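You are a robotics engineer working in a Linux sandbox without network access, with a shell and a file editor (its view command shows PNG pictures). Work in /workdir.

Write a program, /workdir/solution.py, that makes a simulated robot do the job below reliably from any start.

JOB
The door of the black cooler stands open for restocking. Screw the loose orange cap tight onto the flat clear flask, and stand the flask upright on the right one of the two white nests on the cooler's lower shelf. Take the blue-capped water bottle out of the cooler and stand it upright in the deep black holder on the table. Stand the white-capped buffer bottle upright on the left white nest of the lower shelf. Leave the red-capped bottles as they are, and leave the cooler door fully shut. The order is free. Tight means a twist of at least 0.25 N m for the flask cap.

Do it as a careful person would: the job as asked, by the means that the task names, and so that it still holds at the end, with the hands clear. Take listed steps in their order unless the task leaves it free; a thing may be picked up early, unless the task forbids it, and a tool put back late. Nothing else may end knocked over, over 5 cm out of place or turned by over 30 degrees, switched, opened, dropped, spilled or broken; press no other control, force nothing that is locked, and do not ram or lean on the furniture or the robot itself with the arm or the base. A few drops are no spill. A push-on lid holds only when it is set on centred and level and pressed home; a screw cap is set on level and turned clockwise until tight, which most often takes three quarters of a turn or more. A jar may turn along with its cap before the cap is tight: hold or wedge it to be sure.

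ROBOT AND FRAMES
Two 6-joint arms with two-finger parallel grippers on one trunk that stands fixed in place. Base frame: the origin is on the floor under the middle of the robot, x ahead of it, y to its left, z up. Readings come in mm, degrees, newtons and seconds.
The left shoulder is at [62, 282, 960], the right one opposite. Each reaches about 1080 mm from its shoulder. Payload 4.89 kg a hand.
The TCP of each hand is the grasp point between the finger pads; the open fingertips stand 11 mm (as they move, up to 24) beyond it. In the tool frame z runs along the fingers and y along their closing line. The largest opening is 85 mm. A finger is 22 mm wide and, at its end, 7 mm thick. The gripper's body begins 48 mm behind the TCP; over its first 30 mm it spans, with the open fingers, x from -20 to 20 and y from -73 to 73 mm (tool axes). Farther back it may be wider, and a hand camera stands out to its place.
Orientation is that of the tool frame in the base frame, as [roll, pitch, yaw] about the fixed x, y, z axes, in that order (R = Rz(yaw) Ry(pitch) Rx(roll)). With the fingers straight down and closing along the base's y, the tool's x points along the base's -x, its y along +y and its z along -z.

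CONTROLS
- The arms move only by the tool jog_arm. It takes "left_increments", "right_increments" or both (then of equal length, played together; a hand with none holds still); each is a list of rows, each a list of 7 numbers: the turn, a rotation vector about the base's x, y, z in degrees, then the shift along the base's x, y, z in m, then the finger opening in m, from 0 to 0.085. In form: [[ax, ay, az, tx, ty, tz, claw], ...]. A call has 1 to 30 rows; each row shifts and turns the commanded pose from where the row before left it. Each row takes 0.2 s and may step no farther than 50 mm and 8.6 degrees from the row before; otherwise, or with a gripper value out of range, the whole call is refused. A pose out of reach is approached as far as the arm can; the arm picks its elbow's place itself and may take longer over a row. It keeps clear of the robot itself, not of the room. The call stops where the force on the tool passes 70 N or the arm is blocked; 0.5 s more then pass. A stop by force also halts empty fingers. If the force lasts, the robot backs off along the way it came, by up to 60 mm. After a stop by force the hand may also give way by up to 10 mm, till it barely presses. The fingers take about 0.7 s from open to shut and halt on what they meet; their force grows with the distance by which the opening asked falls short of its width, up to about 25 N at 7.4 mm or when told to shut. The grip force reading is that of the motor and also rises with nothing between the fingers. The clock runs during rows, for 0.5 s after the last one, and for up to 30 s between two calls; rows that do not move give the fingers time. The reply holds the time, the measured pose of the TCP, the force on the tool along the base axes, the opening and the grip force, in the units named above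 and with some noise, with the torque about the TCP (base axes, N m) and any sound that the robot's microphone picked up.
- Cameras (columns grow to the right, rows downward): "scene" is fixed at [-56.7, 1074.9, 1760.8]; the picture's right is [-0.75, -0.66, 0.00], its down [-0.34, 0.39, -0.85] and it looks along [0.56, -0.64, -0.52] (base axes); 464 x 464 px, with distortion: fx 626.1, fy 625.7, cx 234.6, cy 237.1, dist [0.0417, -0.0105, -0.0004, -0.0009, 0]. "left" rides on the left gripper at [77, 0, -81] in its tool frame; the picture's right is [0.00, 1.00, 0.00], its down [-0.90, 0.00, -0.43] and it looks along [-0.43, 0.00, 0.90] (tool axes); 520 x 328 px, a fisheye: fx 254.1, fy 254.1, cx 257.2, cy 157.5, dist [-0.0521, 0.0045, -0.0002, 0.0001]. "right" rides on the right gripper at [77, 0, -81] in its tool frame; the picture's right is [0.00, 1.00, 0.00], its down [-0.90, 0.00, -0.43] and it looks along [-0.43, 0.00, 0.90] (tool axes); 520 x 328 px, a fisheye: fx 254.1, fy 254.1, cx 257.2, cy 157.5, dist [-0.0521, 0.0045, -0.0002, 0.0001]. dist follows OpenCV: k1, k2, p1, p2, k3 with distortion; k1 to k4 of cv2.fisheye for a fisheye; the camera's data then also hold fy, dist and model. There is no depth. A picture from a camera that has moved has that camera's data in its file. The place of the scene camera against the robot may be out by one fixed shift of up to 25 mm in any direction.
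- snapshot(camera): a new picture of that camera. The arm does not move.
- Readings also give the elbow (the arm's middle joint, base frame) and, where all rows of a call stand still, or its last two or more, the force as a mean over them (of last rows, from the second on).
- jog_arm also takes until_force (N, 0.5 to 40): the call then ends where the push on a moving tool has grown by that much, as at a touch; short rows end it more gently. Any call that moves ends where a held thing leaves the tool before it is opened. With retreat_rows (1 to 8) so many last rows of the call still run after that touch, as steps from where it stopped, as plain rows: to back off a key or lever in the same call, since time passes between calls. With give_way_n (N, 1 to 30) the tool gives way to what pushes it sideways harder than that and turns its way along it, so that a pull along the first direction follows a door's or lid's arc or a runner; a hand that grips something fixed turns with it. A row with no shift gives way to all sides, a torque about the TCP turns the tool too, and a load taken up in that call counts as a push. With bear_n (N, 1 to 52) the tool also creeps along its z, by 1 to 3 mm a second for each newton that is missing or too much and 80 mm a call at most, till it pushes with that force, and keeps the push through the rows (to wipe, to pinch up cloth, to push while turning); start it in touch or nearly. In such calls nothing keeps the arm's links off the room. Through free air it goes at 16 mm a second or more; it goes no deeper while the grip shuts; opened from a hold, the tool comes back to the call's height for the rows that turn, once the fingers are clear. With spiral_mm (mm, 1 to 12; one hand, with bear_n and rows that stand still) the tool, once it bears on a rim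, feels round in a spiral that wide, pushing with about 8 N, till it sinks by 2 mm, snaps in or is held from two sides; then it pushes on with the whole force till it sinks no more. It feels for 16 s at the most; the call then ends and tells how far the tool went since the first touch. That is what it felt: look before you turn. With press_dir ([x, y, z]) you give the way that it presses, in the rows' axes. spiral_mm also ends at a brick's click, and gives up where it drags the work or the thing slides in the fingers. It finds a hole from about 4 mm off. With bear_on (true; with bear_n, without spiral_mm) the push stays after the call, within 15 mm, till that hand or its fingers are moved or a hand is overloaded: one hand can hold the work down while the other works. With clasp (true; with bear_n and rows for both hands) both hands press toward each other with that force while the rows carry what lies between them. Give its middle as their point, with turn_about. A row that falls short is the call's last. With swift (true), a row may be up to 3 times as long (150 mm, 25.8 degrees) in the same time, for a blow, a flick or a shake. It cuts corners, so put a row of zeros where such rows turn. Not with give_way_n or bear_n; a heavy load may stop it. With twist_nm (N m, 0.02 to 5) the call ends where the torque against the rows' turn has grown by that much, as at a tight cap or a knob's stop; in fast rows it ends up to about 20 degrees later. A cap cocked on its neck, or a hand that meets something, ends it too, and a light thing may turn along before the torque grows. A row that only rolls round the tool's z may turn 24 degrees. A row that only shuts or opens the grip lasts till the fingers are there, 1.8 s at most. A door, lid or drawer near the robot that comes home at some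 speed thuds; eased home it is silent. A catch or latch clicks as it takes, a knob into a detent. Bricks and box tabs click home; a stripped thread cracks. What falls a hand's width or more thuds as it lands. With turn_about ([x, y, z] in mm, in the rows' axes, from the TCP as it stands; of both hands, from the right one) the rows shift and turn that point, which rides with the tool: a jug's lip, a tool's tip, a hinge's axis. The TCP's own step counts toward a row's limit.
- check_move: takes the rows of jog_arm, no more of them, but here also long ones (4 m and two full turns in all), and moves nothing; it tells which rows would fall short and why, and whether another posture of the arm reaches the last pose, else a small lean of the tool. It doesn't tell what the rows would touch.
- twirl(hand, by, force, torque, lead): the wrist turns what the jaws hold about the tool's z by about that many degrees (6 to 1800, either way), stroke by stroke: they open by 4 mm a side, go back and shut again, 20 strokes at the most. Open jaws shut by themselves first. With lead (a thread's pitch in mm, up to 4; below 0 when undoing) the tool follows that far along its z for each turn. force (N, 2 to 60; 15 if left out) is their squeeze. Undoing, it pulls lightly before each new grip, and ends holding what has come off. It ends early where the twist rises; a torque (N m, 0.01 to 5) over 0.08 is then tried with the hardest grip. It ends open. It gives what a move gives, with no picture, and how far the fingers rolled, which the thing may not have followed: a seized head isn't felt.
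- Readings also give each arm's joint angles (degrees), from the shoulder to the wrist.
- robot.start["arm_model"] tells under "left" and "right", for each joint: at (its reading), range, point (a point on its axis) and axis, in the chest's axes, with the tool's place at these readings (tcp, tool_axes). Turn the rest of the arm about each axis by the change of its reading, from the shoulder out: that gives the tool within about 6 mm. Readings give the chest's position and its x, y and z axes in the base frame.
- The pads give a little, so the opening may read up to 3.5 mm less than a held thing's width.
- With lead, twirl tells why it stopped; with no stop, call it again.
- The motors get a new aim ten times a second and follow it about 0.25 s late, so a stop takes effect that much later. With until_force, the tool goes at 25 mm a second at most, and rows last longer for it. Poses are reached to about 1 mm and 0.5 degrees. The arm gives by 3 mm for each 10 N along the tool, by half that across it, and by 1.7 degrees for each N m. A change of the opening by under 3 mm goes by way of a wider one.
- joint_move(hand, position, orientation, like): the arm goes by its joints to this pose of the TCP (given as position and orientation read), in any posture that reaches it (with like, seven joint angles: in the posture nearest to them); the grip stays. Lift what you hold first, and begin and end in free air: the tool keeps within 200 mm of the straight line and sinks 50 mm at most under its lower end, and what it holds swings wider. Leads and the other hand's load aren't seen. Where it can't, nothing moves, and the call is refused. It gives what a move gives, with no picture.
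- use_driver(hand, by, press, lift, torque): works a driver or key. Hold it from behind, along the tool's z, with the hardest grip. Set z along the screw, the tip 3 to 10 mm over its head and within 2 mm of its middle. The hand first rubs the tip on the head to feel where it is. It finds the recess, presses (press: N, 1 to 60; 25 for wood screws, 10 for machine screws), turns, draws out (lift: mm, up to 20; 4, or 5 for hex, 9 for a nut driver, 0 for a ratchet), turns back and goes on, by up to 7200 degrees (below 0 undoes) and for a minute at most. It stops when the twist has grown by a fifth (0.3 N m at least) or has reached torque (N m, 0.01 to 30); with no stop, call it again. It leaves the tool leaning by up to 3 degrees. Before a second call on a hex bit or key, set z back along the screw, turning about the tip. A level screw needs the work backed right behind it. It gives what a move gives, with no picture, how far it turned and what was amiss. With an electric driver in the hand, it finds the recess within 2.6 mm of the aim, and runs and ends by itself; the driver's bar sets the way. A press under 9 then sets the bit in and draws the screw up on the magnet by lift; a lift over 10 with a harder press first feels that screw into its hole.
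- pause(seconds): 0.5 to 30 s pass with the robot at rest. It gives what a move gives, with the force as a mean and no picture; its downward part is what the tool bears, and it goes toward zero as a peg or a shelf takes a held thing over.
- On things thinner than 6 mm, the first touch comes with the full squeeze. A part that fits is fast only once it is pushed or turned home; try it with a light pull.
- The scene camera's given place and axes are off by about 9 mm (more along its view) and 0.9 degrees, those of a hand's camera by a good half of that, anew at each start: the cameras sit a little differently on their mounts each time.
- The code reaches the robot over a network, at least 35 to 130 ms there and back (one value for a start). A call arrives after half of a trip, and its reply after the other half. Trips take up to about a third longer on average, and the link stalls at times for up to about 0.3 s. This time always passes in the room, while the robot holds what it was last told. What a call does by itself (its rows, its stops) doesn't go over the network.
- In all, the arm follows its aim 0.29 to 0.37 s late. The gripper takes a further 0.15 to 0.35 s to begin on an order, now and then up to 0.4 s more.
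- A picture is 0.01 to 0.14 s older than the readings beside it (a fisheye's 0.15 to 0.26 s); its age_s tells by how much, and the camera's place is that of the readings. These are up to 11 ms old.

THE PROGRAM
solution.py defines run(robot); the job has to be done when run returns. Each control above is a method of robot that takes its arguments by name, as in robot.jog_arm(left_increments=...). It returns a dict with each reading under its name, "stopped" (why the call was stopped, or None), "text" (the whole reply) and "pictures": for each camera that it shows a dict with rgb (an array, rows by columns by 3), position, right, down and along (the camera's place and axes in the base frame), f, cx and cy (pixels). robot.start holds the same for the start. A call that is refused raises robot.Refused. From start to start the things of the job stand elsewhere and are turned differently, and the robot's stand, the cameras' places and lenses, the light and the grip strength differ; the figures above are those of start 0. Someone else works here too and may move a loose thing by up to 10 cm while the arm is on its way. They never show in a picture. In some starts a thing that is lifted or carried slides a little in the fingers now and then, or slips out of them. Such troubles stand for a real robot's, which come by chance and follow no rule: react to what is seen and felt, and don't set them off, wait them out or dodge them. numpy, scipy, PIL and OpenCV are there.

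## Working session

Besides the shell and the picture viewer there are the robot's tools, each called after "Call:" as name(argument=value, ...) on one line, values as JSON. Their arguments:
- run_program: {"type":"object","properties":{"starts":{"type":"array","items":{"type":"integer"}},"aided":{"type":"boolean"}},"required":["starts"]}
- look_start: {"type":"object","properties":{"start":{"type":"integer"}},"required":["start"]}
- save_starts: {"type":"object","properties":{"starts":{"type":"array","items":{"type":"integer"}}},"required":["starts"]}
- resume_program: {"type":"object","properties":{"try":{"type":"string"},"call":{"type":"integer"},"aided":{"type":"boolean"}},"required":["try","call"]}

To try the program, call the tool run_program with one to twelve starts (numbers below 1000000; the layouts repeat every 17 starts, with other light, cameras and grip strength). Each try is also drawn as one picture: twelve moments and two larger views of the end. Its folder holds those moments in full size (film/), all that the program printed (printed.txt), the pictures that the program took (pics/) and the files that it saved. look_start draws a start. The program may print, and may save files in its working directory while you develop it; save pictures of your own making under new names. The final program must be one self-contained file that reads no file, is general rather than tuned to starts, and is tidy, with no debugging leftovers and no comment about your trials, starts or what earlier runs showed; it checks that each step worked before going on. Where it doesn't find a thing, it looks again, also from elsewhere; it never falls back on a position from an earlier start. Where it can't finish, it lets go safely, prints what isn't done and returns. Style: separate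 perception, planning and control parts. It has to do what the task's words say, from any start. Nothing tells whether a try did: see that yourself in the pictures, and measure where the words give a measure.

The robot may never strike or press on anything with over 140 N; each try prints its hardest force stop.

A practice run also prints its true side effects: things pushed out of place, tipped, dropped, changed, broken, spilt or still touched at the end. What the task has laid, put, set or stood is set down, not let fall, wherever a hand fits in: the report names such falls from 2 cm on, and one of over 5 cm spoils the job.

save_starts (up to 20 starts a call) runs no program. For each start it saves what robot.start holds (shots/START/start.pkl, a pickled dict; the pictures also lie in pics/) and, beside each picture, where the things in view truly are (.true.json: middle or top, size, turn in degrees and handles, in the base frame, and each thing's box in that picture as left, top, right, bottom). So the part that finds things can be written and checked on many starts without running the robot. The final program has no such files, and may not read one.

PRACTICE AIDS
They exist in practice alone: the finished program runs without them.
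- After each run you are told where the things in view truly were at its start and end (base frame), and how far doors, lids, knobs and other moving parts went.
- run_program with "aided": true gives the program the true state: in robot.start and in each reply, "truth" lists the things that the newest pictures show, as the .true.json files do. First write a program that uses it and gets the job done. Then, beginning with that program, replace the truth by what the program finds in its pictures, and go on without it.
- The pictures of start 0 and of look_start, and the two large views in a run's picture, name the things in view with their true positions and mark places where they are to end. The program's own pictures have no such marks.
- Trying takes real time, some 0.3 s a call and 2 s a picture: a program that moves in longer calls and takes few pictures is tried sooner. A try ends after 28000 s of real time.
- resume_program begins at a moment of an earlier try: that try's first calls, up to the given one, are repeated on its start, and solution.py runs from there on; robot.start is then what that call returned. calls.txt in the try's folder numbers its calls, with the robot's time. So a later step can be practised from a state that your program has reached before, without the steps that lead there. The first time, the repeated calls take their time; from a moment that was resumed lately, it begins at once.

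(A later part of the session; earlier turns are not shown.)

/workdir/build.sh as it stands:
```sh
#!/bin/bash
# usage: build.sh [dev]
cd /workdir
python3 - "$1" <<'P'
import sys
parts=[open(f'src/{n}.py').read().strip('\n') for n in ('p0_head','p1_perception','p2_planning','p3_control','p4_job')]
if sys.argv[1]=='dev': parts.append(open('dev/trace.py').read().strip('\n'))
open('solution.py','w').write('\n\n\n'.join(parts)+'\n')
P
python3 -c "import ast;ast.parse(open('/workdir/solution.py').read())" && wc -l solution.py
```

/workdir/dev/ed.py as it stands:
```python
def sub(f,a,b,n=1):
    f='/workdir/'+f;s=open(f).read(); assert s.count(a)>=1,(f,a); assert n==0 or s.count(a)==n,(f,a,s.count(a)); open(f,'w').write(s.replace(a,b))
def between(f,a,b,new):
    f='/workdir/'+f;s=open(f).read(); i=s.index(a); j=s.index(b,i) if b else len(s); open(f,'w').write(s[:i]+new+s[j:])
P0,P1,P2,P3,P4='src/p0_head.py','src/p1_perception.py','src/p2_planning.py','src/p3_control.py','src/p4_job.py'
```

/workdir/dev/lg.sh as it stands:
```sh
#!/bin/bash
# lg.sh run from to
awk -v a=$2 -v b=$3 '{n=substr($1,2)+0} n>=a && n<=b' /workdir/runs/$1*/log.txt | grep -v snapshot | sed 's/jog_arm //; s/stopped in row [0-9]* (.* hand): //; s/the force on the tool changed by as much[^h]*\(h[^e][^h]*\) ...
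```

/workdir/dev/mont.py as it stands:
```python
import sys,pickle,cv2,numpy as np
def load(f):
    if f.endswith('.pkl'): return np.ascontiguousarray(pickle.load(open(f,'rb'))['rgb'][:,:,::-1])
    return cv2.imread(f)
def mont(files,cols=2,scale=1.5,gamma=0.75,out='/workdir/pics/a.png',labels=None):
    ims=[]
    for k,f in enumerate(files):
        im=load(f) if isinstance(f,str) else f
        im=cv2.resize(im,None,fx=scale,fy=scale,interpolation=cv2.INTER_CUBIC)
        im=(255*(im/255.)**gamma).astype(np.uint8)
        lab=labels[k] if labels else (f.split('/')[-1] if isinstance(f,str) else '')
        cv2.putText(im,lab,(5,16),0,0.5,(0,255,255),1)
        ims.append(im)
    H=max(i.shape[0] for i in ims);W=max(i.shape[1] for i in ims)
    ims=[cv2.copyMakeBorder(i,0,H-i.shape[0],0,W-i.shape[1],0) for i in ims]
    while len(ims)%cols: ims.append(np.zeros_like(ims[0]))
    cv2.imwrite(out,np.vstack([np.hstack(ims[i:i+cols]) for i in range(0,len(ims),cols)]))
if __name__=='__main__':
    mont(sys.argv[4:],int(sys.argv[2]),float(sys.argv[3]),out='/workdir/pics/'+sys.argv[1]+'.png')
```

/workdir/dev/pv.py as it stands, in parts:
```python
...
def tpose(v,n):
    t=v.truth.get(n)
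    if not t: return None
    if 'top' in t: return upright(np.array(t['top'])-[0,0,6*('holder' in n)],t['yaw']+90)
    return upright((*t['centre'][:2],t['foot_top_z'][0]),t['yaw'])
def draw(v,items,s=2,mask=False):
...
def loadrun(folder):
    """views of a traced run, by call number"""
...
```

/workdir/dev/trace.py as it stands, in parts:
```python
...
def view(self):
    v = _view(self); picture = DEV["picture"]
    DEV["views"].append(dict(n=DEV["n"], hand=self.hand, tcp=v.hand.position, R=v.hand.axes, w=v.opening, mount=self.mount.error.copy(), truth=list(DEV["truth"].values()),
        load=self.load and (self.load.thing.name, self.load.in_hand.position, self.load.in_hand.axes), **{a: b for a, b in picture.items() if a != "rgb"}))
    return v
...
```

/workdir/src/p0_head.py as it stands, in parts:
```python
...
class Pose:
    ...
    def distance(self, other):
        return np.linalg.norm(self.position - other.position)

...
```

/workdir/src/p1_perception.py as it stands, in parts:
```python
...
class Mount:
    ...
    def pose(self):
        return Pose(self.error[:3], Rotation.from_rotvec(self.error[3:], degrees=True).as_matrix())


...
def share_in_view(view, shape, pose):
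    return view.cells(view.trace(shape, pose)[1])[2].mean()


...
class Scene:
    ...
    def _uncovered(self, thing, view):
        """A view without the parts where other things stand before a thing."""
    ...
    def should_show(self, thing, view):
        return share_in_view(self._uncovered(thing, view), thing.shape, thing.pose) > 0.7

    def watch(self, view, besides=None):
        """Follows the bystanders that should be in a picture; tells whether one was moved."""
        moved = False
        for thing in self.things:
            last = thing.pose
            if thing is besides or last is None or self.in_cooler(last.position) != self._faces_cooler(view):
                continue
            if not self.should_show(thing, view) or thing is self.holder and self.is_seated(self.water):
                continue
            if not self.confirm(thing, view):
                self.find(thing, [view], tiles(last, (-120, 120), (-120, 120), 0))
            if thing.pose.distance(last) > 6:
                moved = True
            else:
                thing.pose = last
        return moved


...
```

Call:
run_program(starts=[26,28,27,21], aided=true)

```text
start 26: the program ran to its end; ended at 471 s after 209 calls; force stops 0; side effects: none; picture: runs/028_start26/film.png
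truly, at the start (base frame, mm): culture flask middle [900.0, 346.0, 878.0], turned -90.0 degrees; lower right cooler nest top [850.0, -135.0, 1015.0], turned -90.0 degrees; sterile water bottle middle [866.0, -1.0, 1103.0], turned -23.0 degrees; deep plate holder seat top [740.0, 386.0, 806.0], turned -90.0 degrees; buffer bottle middle [769.0, 606.0, 888.0], turned 78.0 degrees; lower left cooler nest top [850.0, 0.0, 1015.0], turned -90.0 degrees; cooler door middle [458.0, -206.0, 1289.0], turned to 65.0 degrees (shut 0.0, open 120.0)
truly, at the end (base frame, mm): culture flask middle [846.0, -132.0, 1093.0], turned 168.0 degrees; lower right cooler nest top [850.0, -135.0, 1015.0], turned -90.0 degrees; sterile water bottle middle [743.0, 386.0, 894.0], turned -9.0 degrees; deep plate holder seat top [740.0, 386.0, 806.0], turned -90.0 degrees; buffer bottle middle [848.0, 2.0, 1103.0], turned 67.0 degrees; lower left cooler nest top [850.0, 0.0, 1015.0], turned -90.0 degrees; cooler door middle [729.0, -50.0, 1289.0], turned to -0.0 degrees (shut 0.0, open 120.0); bottle cap middle [743.0, 386.0, 975.0], turned -9.0 degrees; bottle cap middle [848.0, 2.0, 1184.0], turned 67.0 degrees; deep plate holder middle [740.0, 386.0, 821.0], turned -90.0 degrees; bottle cap middle [950.0, 145.0, 1170.0], turned -86.0 degrees; medium bottle middle [950.0, 145.0, 1409.0], turned -95.0 degrees
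truly, parts that move: cooler door turns from 0 (shut) to 120 (open) degrees: 65 at the start, -0 to 65 on the way, -0 at the end
[128] STOP _lift stopped in row 8 (left hand): the held thing left the tool; the commanded pose is now the measured one
[128] MOVED _lift water bottle [ 866.   -2. 1132.] -> [ 821.   -2. 1103.] yaw -15.0 tilt 0 hand [ 697.   -0. 1142.]
Mishap: the water bottle slipped in the fingers.
[168] BADFIND water bottle [-12.5  17.7   0.    0. ] 0.85
[173] BADFIND water bottle [-3.7  7.3  0.   0. ] 0.92
[177] BADFIND water bottle [-4.4  8.6  0.   0. ] 0.93
The job is done.
calls 209 t 470.6 cpu 30

start 28: the program ran to its end; ended at 396 s after 172 calls; force stops 0; side effects: none; picture: runs/028_start28/film.png
truly, at the start (base frame, mm): culture flask middle [818.0, 361.0, 878.0], turned -9.0 degrees; lower right cooler nest top [800.0, -135.0, 1015.0], turned -90.0 degrees; sterile water bottle middle [777.0, -11.0, 1103.0], turned -90.0 degrees; deep plate holder seat top [690.0, 448.0, 806.0], turned -90.0 degrees; buffer bottle middle [777.0, 617.0, 888.0], turned -92.0 degrees; cooler door middle [408.0, -206.0, 1289.0], turned to 65.0 degrees (shut 0.0, open 120.0)
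truly, at the end (base frame, mm): culture flask middle [801.0, -135.0, 1093.0], turned 171.0 degrees; lower right cooler nest top [800.0, -135.0, 1015.0], turned -90.0 degrees; sterile water bottle middle [689.0, 450.0, 894.0], turned -79.0 degrees; deep plate holder seat top [690.0, 448.0, 806.0], turned -90.0 degrees; buffer bottle middle [801.0, 1.0, 1103.0], turned -119.0 degrees; lower left cooler nest top [800.0, 0.0, 1015.0], turned -90.0 degrees; cooler door middle [679.0, -50.0, 1289.0], turned to -0.0 degrees (shut 0.0, open 120.0); bottle cap middle [689.0, 450.0, 975.0], turned -79.0 degrees; bottle cap middle [801.0, 1.0, 1184.0], turned -119.0 degrees; deep plate holder middle [690.0, 448.0, 821.0], turned -90.0 degrees; bottle cap middle [900.0, 145.0, 1170.0], turned -86.0 degrees; medium bottle middle [900.0, 145.0, 1409.0], turned -95.0 degrees
truly, parts that move: cooler door turns from 0 (shut) to 120 (open) degrees: 65 at the start, 0 to 65 on the way, -0 at the end
The job is done.
calls 172 t 395.9 cpu 19

start 27: the program ran to its end; ended at 420 s after 189 calls; force stops 0; side effects: none; picture: runs/028_start27/film.png
truly, at the start (base frame, mm): culture flask middle [871.0, 388.0, 878.0], turned 139.0 degrees; lower right cooler nest top [800.0, -135.0, 1015.0], turned -90.0 degrees; sterile water bottle middle [793.0, 18.0, 1103.0], turned 5.0 degrees; deep plate holder seat top [690.0, 366.0, 806.0], turned -90.0 degrees; buffer bottle middle [711.0, 650.0, 888.0], turned 145.0 degrees; lower left cooler nest top [800.0, 0.0, 1015.0], turned -90.0 degrees; cooler door middle [408.0, -206.0, 1289.0], turned to 65.0 degrees (shut 0.0, open 120.0)
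truly, at the end (base frame, mm): culture flask middle [792.0, -133.0, 1093.0], turned -12.0 degrees; sterile water bottle middle [695.0, 364.0, 894.0], turned 14.0 degrees; deep plate holder seat top [690.0, 366.0, 806.0], turned -90.0 degrees; buffer bottle middle [800.0, 0.0, 1103.0], turned 125.0 degrees; lower left cooler nest top [800.0, 0.0, 1015.0], turned -90.0 degrees; cooler door middle [679.0, -50.0, 1289.0], turned to -0.0 degrees (shut 0.0, open 120.0); bottle cap middle [695.0, 364.0, 975.0], turned 14.0 degrees; bottle cap middle [800.0, 0.0, 1184.0], turned 125.0 degrees; deep plate holder middle [690.0, 366.0, 821.0], turned -90.0 degrees; bottle cap middle [900.0, 145.0, 1170.0], turned -86.0 degrees; medium bottle middle [900.0, 145.0, 1409.0], turned -95.0 degrees
truly, parts that move: cooler door turns from 0 (shut) to 120 (open) degrees: 65 at the start, -0 to 65 on the way, -0 at the end
[109] SLID _travel orange cap [ 74.  -0. -11.] -> [ 69.  -0. -11.] tilt 1 -> 0 z 1188.0
[110]     in_hand flask change [-5.2  0.   3.4] tilt 2.5 err [ 1.8 -0.7  1.3] true tilt 0 yaw err -0.2
[117] MOVED _release flask [ 797. -134. 1095.] -> [ 792. -133. 1093.] yaw -12.0 tilt 0 hand [ 797. -134. 1098.]
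[154] SLID _set_down water bottle [-11.   0.   2.] -> [-17.  -0.   2.] tilt 1 -> 3 z 895.0
[155] MOVED _release water bottle [689. 365. 895.] -> [695. 364. 894.] yaw 14.0 tilt 0 hand [688. 365. 912.]
The job is done.
calls 189 t 420.0 cpu 19

start 21: the program ran to its end; ended at 445 s after 207 calls; force stops 0; side effects: none; picture: runs/028_start21/film.png
truly, at the start (base frame, mm): culture flask middle [909.0, 485.0, 878.0], turned 3.0 degrees; lower right cooler nest top [850.0, -85.0, 1015.0], turned -90.0 degrees; sterile water bottle middle [850.0, 50.0, 1103.0], turned -90.0 degrees; deep plate holder seat top [740.0, 386.0, 806.0], turned -90.0 degrees; buffer bottle middle [826.0, 648.0, 888.0], turned -179.0 degrees; lower left cooler nest top [850.0, 50.0, 1015.0], turned -90.0 degrees; cooler door middle [458.0, -156.0, 1289.0], turned to 65.0 degrees (shut 0.0, open 120.0)
truly, at the end (base frame, mm): culture flask middle [850.0, -85.0, 1093.0], turned 167.0 degrees; lower right cooler nest top [850.0, -85.0, 1015.0], turned -90.0 degrees; sterile water bottle middle [739.0, 385.0, 894.0], turned -80.0 degrees; deep plate holder seat top [740.0, 386.0, 806.0], turned -90.0 degrees; buffer bottle middle [847.0, 52.0, 1103.0], turned 152.0 degrees; lower left cooler nest top [850.0, 50.0, 1015.0], turned -90.0 degrees; cooler door middle [729.0, 0.0, 1289.0], turned to -0.0 degrees (shut 0.0, open 120.0); bottle cap middle [739.0, 385.0, 975.0], turned -80.0 degrees; bottle cap middle [847.0, 52.0, 1184.0], turned 152.0 degrees; bottle cap middle [950.0, 195.0, 1170.0], turned -86.0 degrees; deep plate holder middle [740.0, 386.0, 821.0], turned -90.0 degrees; medium bottle middle [950.0, 195.0, 1409.0], turned -95.0 degrees
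truly, parts that move: cooler door turns from 0 (shut) to 120 (open) degrees: 65 at the start, -0 to 65 on the way, -0 at the end
[115] SLID _lift orange cap [78.  0. -8.] -> [ 41.   1. -42.] tilt 0 -> 26 z 980.0
[115] SLID _lift flask [6. 0. 3.] -> [-20.   0.  -0.] tilt 0 -> 26 z 914.0
[116]     in_hand flask change [-14.5  -0.   23.6] tilt 24.6 err [-3.1 -0.2 -0.1] true tilt 26 yaw err -1.1
Mishap: the flask slid too far in the fingers.
[186] SLID _lift buffer bottle [-8.  0.  5.] -> [-16.  -0.   5.] tilt 0 -> 2 z 1152.0
[188]     in_hand buffer bottle change [-6.3  0.  -0.3] tilt 0.7 err [ 1.4 -0.6  0.2] true tilt 2 yaw err 15.9
The job is done.
calls 207 t 444.7 cpu 18
```

```bash
cd /workdir; dev/lg.sh 028_start26 118 185
```

```text
[118 285s] _take l [665.2, -1.0, 1121.6] w 85.3 F [-0.2, -1.2, -0.2] T [-0.03, 0.02, 0.01] 
[119 285s]    find water bottle True q 0.97 guesses 1 err [-2.6  1.   0.   0. ]
[119 285s]    find flask True q 0.81 guesses 1 err [-4.6  3.4  0.  -1.7]
[120 287s] _take l [754.6, 0.2, 1120.2] w 85.3 F [-0.7, 0.3, -0.1] T [-0.01, -0.03, 0.02] 
[121 287s]    find water bottle True q 0.96 guesses 1 err [0.9 1.1 0.  0. ]
[121 287s]    find flask True q 0.88 guesses 1 err [-0.6  2.1  0.  -0.6]
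[122 289s] _take l [805.1, 1.2, 1118.5] w 85.3 F [-0.1, -0.7, -0.1] T [-0.01, -0.01, 0.02] 
[123 289s]    find water bottle True q 0.91 guesses 1 err [2.3 0.9 0.  0. ]
[123 289s]    find flask True q 0.87 guesses 1 err [ 0.3  1.4  0.  -0.3]
[124 293s] _take {'until_force': 8} l [863.1, -1.7, 1112.6] w 85.3 F [-0.2, 0.7, -0.1] T [-0.01, -0.01, -0.01] 
[125 295s] _take l [863.1, -1.4, 1112.6] w 72.8 F [0.8, -0.6, 0.4] T [0.01, 0.01, -0.07] 
[126 297s] _lift l [863.6, -1.9, 1141.8] w 72.8 F [0.3, 0.2, -4.5] T [0.02, 0.05, -0.03] 
[127 297s]     in_hand water bottle change [0. 0. 0.] tilt 0.1 err [ 2.8 -0.1  0.2] true tilt 0 yaw err 23.0
[128 299s] _lift l [696.9, -0.2, 1141.5] w 0.1 F [2.0, 0.1, -1.2] T [0.01, -0.08, -0.02] the held thing left the tool; the commanded pose is now the 
[128 299s] STOP _lift the held thing left the tool; the commanded pose is now the measured one
[128 299s] MOVED _lift water bottle [ 866.   -2. 1132.] -> [ 821.   -2. 1103.] yaw -15.0 tilt 0 hand [ 697.   -0. 1142.]
[129 301s] clear_hand l [695.4, -0.6, 1143.2] w 84.8 F [0.5, 0.3, -0.9] T [-0.03, -0.03, 0.02] 
[130 304s] clear_hand l [592.3, -0.9, 1151.3] w 84.8 F [-0.3, 0.0, -0.2] T [0.0, 0.0, 0.02] 
[131 305s] clear_hand l [590.9, -0.6, 1164.2] w 84.8 F [0.3, -0.2, -0.4] T [0.0, 0.03, -0.04] 
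[132 309s] _travel l [638.7, 402.3, 1165.6] w 84.8 F [0.2, 0.4, -0.8] T [0.01, -0.02, -0.01] 
[133 309s]    find water bottle False q 0.17 guesses 90 err None
[134 311s] _travel l [650.7, 562.0, 1165.2] w 84.8 F [0.8, 0.2, 0.2] T [0.01, -0.01, 0.0] 
[135 311s]    find water bottle False q 0.27 guesses 90 err None
[136 316s] _travel l [649.5, 63.9, 1164.7] w 84.8 F [-0.7, 0.1, 0.2] T [-0.02, -0.01, -0.04] 
[137 316s]    find water bottle True q 0.97 guesses 64 err [-0.3  1.6  0.   0. ]
[138 318s] _travel l [664.7, 26.8, 1123.6] w 84.8 F [0.5, 0.4, 0.3] T [0.0, -0.03, -0.05] 
[139 318s]    find water bottle True q 0.96 guesses 1 err [-1.8  1.3  0.   0. ]
[139 318s]    find flask True q 0.8 guesses 1 err [-5.7  5.3  0.  -1.5]
[140 318s]    find water bottle True q 0.95 guesses 1 err [-1.2  1.2  0.   0. ]
[140 318s]    find flask True q 0.79 guesses 1 err [-4.9  4.7  0.  -1.4]
[141 320s] _take l [713.8, 18.1, 1120.1] w 84.8 F [-0.6, 0.6, 0.4] T [0.0, 0.04, -0.01] 
[142 320s]    find water bottle True q 0.94 guesses 1 err [1.  1.2 0.  0. ]
[142 320s]    find flask True q 0.83 guesses 1 err [-2.4  3.7  0.  -1.1]
[143 322s] _take l [760.2, 9.4, 1117.2] w 84.8 F [0.3, -0.2, 0.0] T [-0.03, -0.02, 0.0] 
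[144 322s]    find water bottle True q 0.97 guesses 1 err [1.  0.7 0.  0. ]
[144 322s]    find flask True q 0.86 guesses 1 err [-1.7  3.1  0.  -1.4]
[145 325s] _take {'until_force': 8} l [818.6, -0.8, 1114.3] w 84.8 F [-0.4, -0.2, 0.7] T [0.02, 0.01, 0.03] 
[146 327s] _take l [818.4, -1.1, 1114.3] w 73.1 F [-0.3, -0.6, -1.2] T [0.03, -0.01, 0.03] 
[147 329s] _lift l [818.0, -0.6, 1144.1] w 73.1 F [0.8, -0.5, -5.0] T [0.01, 0.03, 0.05] 
[148 329s]     in_hand water bottle change [0. 0. 0.] tilt 0.3 err [ 0.5 -0.3 -0.2] true tilt 0 yaw err 5.0
[149 332s] _lift l [666.4, 24.1, 1143.9] w 73.1 F [-1.5, 0.0, -4.0] T [-0.01, 0.02, 0.02] 
[150 334s] _travel l [549.7, 181.6, 1165.9] w 73.1 F [0.6, -0.2, -3.7] T [0.01, 0.02, 0.01] 
[151 335s] _travel l [550.3, 178.0, 1164.6] w 73.1 F [-0.4, 0.0, -4.9] T [-0.01, 0.03, -0.02] 
[152 338s] _sight_holder l [551.1, 177.7, 950.9] w 72.4 F [-0.4, 0.3, -4.7] T [0.0, 0.04, 0.01] 
[153 338s]     in_hand water bottle change [0. 0. 0.] tilt 0.1 err [0.6 0.  1.6] true tilt 0 yaw err 8.9
[153 338s]    find black holder True q 0.63 guesses 1 err [2.6 1.6 0.  1.6]
[154 342s] _travel l [737.4, 390.4, 1164.4] w 72.4 F [-0.2, -0.2, -4.9] T [0.01, 0.0, -0.01] 
[155 343s] _travel l [738.4, 387.1, 1165.5] w 72.4 F [0.2, 0.5, -5.1] T [-0.01, 0.02, -0.01] 
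[156 343s]     in_hand water bottle change [0. 0. 0.] tilt 0.0 err [1.  0.1 2.2] true tilt 0 yaw err 8.4
[157 352s] _set_down {'until_force': 6} l [738.2, 385.6, 965.0] w 72.4 F [-0.4, 0.5, -4.3] T [0.03, 0.0, 0.02] 
[158 352s]     in_hand water bottle change [0. 0. 0.] tilt 0.0 err [0.8 0.5 1.7] true tilt 0 yaw err 8.9
[159 354s] _set_down l [739.3, 386.5, 965.5] w 72.4 F [1.2, 0.7, -3.4] T [0.0, -0.02, -0.01] 
[160 359s] _set_down {'until_force': 3} l [740.3, 386.2, 907.1] w 72.4 F [0.2, 0.0, -3.5] T [-0.01, 0.02, 0.0] TOUCH he 
[161 361s] _release l [740.2, 386.3, 907.1] w 85.1 F [-0.6, -0.7, 1.0] T [-0.01, 0.04, 0.03] 
[162 363s] _release l [635.0, 385.3, 915.9] w 85.1 F [0.9, -0.2, -0.7] T [0.01, 0.01, 0.0] 
[163 363s]    find water bottle True q 0.96 guesses 1 err [2.2 0.8 0.  0. ]
[164 366s] _release l [636.1, 386.4, 1167.4] w 85.1 F [0.2, -0.4, -0.8] T [-0.01, -0.01, -0.02] 
[165 368s] _travel l [662.2, 607.5, 1164.5] w 85.1 F [0.5, 0.5, 0.1] T [0.04, 0.0, -0.03] 
[166 368s]    find buffer bottle True q 0.67 guesses 1 err [ 1.2  2.   0.  -0. ]
[167 371s] _take l [661.3, 608.1, 906.8] w 85.1 F [-0.1, 0.1, -0.2] T [0.0, 0.03, -0.01] 
[168 371s]    find buffer bottle True q 0.84 guesses 1 err [ 0.3  1.   0.  -0. ]
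[168 371s]    find water bottle False q 0.58 guesses 1 err None
[168 371s]    find water bottle True q 0.85 guesses 25 err [-12.5  17.7   0.    0. ]
[168 371s] BADFIND water bottle [-12.5  17.7   0.    0. ] 0.85
[169 374s] _take l [658.4, 606.7, 1164.3] w 85.1 F [-0.4, 0.0, 0.0] T [0.02, 0.01, -0.01] 
[170 376s] _travel l [661.2, 606.6, 1164.1] w 85.1 F [-0.3, -0.2, -0.6] T [-0.03, -0.03, -0.02] 
[171 376s]    find buffer bottle True q 0.73 guesses 1 err [ 1.4  1.7  0.  -0. ]
[172 378s] _take l [659.5, 606.6, 907.3] w 85.1 F [-0.5, -0.3, 0.9] T [0.04, 0.02, 0.03] 
[173 378s]    find buffer bottle True q 0.93 guesses 1 err [ 1.1  1.   0.  -0. ]
[173 378s]    find water bottle True q 0.92 guesses 1 err [-3.7  7.3  0.   0. ]
[173 378s] BADFIND water bottle [-3.7  7.3  0.   0. ] 0.92
[174 381s] _take l [660.9, 606.2, 1164.4] w 85.1 F [-0.9, 0.4, 0.5] T [-0.04, 0.01, 0.02] 
[175 381s]    find buffer bottle True q 0.71 guesses 1 err [ 1.5  2.   0.  -0. ]
[176 384s] _take l [663.0, 607.1, 908.0] w 85.1 F [0.4, -0.1, -0.4] T [0.0, -0.03, 0.0] 
[177 384s]    find buffer bottle True q 0.94 guesses 1 err [ 0.7  1.   0.  -0. ]
[177 384s]    find water bottle True q 0.93 guesses 1 err [-4.4  8.6  0.   0. ]
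[177 384s] BADFIND water bottle [-4.4  8.6  0.   0. ] 0.93
[178 386s] _take l [710.7, 606.7, 902.3] w 85.1 F [0.4, 0.4, -0.5] T [-0.01, -0.02, 0.02] 
[179 386s]    find buffer bottle True q 0.88 guesses 1 err [ 1.3  0.7  0.  -0. ]
[180 389s] _take {'until_force': 8} l [765.8, 607.3, 896.7] w 85.1 F [-0.8, -1.4, 0.8] T [-0.02, 0.04, -0.03] 
[181 392s] _take l [765.5, 607.0, 896.9] w 71.7 F [-0.1, 0.2, 0.1] T [0.03, 0.01, -0.03] 
[182 394s] _lift l [765.4, 607.9, 957.0] w 71.7 F [0.1, 0.2, -6.0] T [-0.04, 0.0, -0.01] 
[183 394s]     in_hand buffer bottle change [0. 0. 0.] tilt 0.1 err [1.2 0.1 0.1] true tilt 0 yaw err -77.9
[184 396s] _lift l [766.6, 606.1, 1166.1] w 71.7 F [0.6, -0.1, -5.3] T [0.0, -0.01, 0.02] 
[185 401s] _travel l [664.7, 30.6, 1140.3] w 71.2 F [-0.4, 0.0, -5.7] T [-0.01, 0.01, 0.01] 
```

View /workdir/runs/028_start26/film.png

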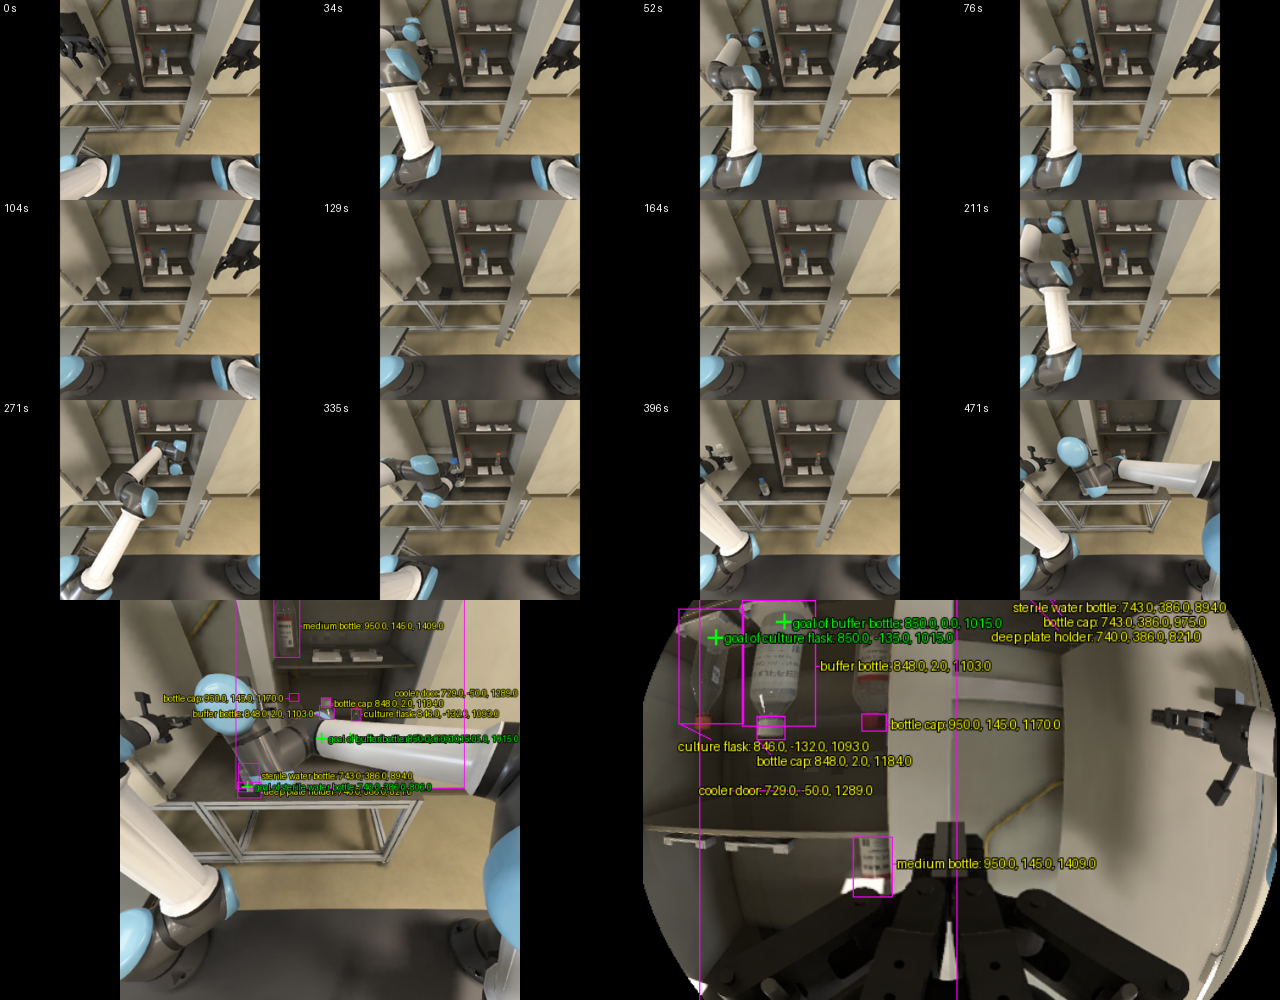

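```bash
cd /workdir; cat dev/pv.py; cat dev/t16.py; ls runs/028_start26/pics | sed -n 1,80p | tr '\n' ' '
```

```text
import sys,pickle,time,glob,os
exec(open('/workdir/src/p0_head.py').read()+open('/workdir/src/p1_perception.py').read())
np.set_printoptions(precision=1,suppress=True,linewidth=220)
from mont import mont
def loadv(f,mount):
    d=pickle.load(open(f,'rb'));v=View(d,Pose(d['tcp'],d['R']),d['w'],mount);v.truth={t['name']:t for t in d['truth'] or []};v.name=os.path.basename(f)[:-4];return v
def tpose(v,n):
    t=v.truth.get(n)
    if not t: return None
    if 'top' in t: return upright(np.array(t['top'])-[0,0,6*('holder' in n)],t['yaw']+90)
    return upright((*t['centre'][:2],t['foot_top_z'][0]),t['yaw'])
def draw(v,items,s=2,mask=False):
    im=cv2.resize(np.ascontiguousarray(v.rgb[:,:,::-1]).astype(np.uint8),None,fx=s,fy=s,interpolation=cv2.INTER_CUBIC)
    im=(255*(im/255.)**.75).astype(np.uint8)
    if mask:
        c,_=cv2.findContours(cv2.resize(v.free_area.astype(np.uint8),None,fx=s,fy=s,interpolation=0),cv2.RETR_LIST,cv2.CHAIN_APPROX_NONE);cv2.drawContours(im,c,-1,(255,0,255),1)
    for sh,p in items:
        if p is None: continue
        P,uv,n,ch=v.trace(sh,p)
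        for a,b in zip(uv,n):
            a=(a+.5)*s-.5;cv2.line(im,tuple(int(x*16) for x in a),tuple(int(x*16) for x in a+b*3),(0,255,0),1,cv2.LINE_AA,4)
    return im
def loadrun(folder):
    """views of a traced run, by call number"""
    folder=glob.glob(f'/workdir/runs/{folder}*')[0] if not folder.startswith('/') else folder
    metas=pickle.load(open(folder+'/views.pkl','rb'));files=sorted(f for f in glob.glob(folder+'/pics/*.png') if not os.path.basename(f).startswith('000'))
    assert len(files)==len(metas),(len(files),len(metas))
    V={};sc=Scene();TH={t.name:t for t in sc.things}
    for d,f in zip(metas,files):
        d=dict(d,rgb=cv2.imread(f)[:,:,::-1]);m=Mount();m.error=d['mount']
        v=View(d,Pose(d['tcp'],d['R']),d['w'],m);v.load=d['load'] and Load(TH[d['load'][0]],Pose(*d["load"][1:3]),d["w"]);v.truth={t['name']:t for t in d['truth']};V[d['n']]=v
    return V,sc
from pv import *
ims=[]
for a in sys.argv[1:]:
    r,n=a.split(':');V,sc=loadrun(r);sc.flask.top=SCREWED_TOP;v=V[int(n)];m=measure_in_hand(v,v.load)
    ims.append(draw(v,[(m.thing.top,v.hand@m.in_hand)],s=1.5))
while len(ims)%2: ims.append(ims[0]*0)
cv2.imwrite('/workdir/pics/a.png',np.vstack([np.hstack(ims[i:i+2]) for i in range(0,len(ims),2)]))
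000_left.json 000_left.png 000_right.json 000_right.png 000_scene.json 000_scene.png 003_left.json 003_left.png 006_left.json 006_left.png 010_left.json 010_left.png 012_left.json 012_left.png 015_left.json 015_left.png 017_left.json 017_left.png 021_left.json 021_left.png 024_left.json 024_left.png 029_left.json 029_left.png 033_left.json 033_left.png 044_left.json 044_left.png 046_left.json 046_left.png 054_left.json 054_left.png 072_left.json 072_left.png 105_left.json 105_left.png 107_left.json 107_left.png 110_left.json 110_left.png 116_left.json 116_left.png 124_left.json 124_left.png 126_left.json 126_left.png 128_left.json 128_left.png 133_left.json 133_left.png 136_left.json 136_left.png 139_left.json 139_left.png 144_left.json 144_left.png 149_left.json 149_left.png 151_left.json 151_left.png 153_left.json 153_left.png 157_left.json 157_left.png 164_left.json 164_left.png 166_left.json 166_left.png 168_left.json 168_left.png 171_left.json 171_left.png 172_left.json 172_left.png 174_left.json 174_left.png 176_left.json 176_left.png 180_left.json 180_left.png 
```

```bash
cd /workdir/dev; cat > t17.py <<'E'
from pv import *
V,sc=loadrun('028_start26');ims=[]
for n in (168,173):
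    v=V[n];p=tpose(v,'sterile water bottle')
    ims.append(draw(v,[(sc.water.shape,p)],s=2,mask=True))
cv2.imwrite('/workdir/pics/a.png',np.vstack(ims))
E
python3 t17.py
```

```text
(no output)
```

View /workdir/pics/a.png

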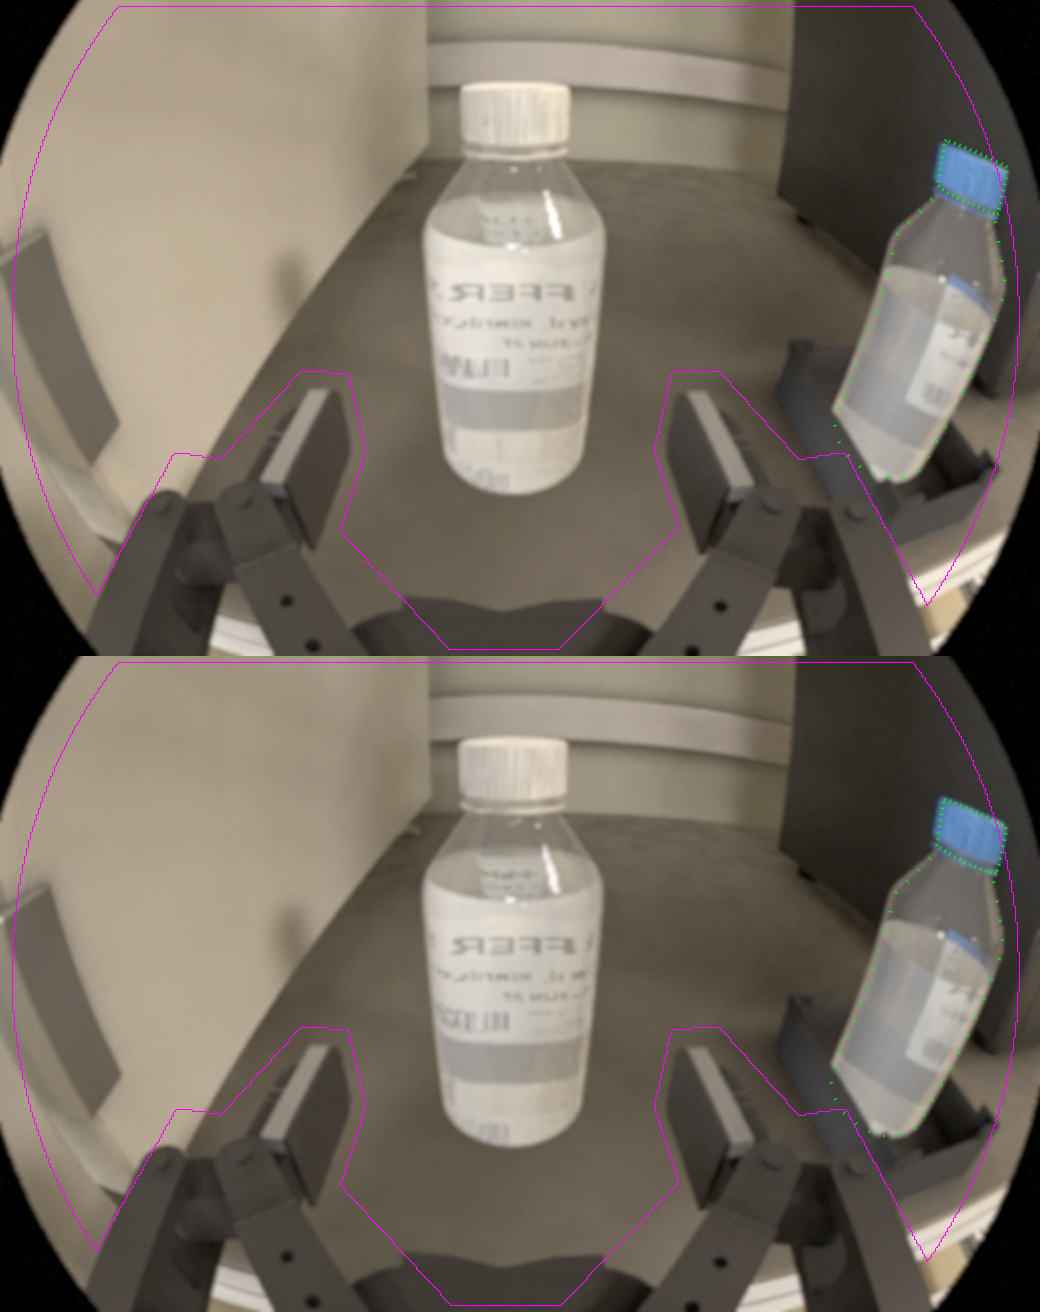

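```bash
cd /workdir/dev; python3 - <<'E'
from ed import *
sub(P1,'''        return share_in_view(self._uncovered(thing, view), thing.shape, thing.pose) > 0.7
''','''        view = self._uncovered(thing, view)
        return all(share_in_view(view, shape, thing.pose) > share
                   for shape, share in ((thing.shape, 0.7), (thing.top, 0.85)) if shape)
''')
sub(P1,'''            if thing.pose.distance(last) > 6:
''','''            if thing.pose.distance(last) > 3 + 0.035 * last.distance(view.camera):
''')
E
cd ..; ./build.sh dev; grep -h "find .* False" runs/028*/log.txt | cut -c1-100 | head -30
```

```text
1698 solution.py
[34 70s]    find buffer bottle False q 0.55 guesses 1 err None
[34 70s]    find buffer bottle False q 0.55 guesses 25 err None
[133 309s]    find water bottle False q 0.17 guesses 90 err None
[135 311s]    find water bottle False q 0.27 guesses 90 err None
[168 371s]    find water bottle False q 0.58 guesses 1 err None
[127 283s]    find water bottle False q 0.54 guesses 1 err None
[127 283s]    find water bottle False q 0.54 guesses 64 err None
[130 290s]    find water bottle False q 0.19 guesses 90 err None
[132 292s]    find water bottle False q 0.29 guesses 90 err None
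```

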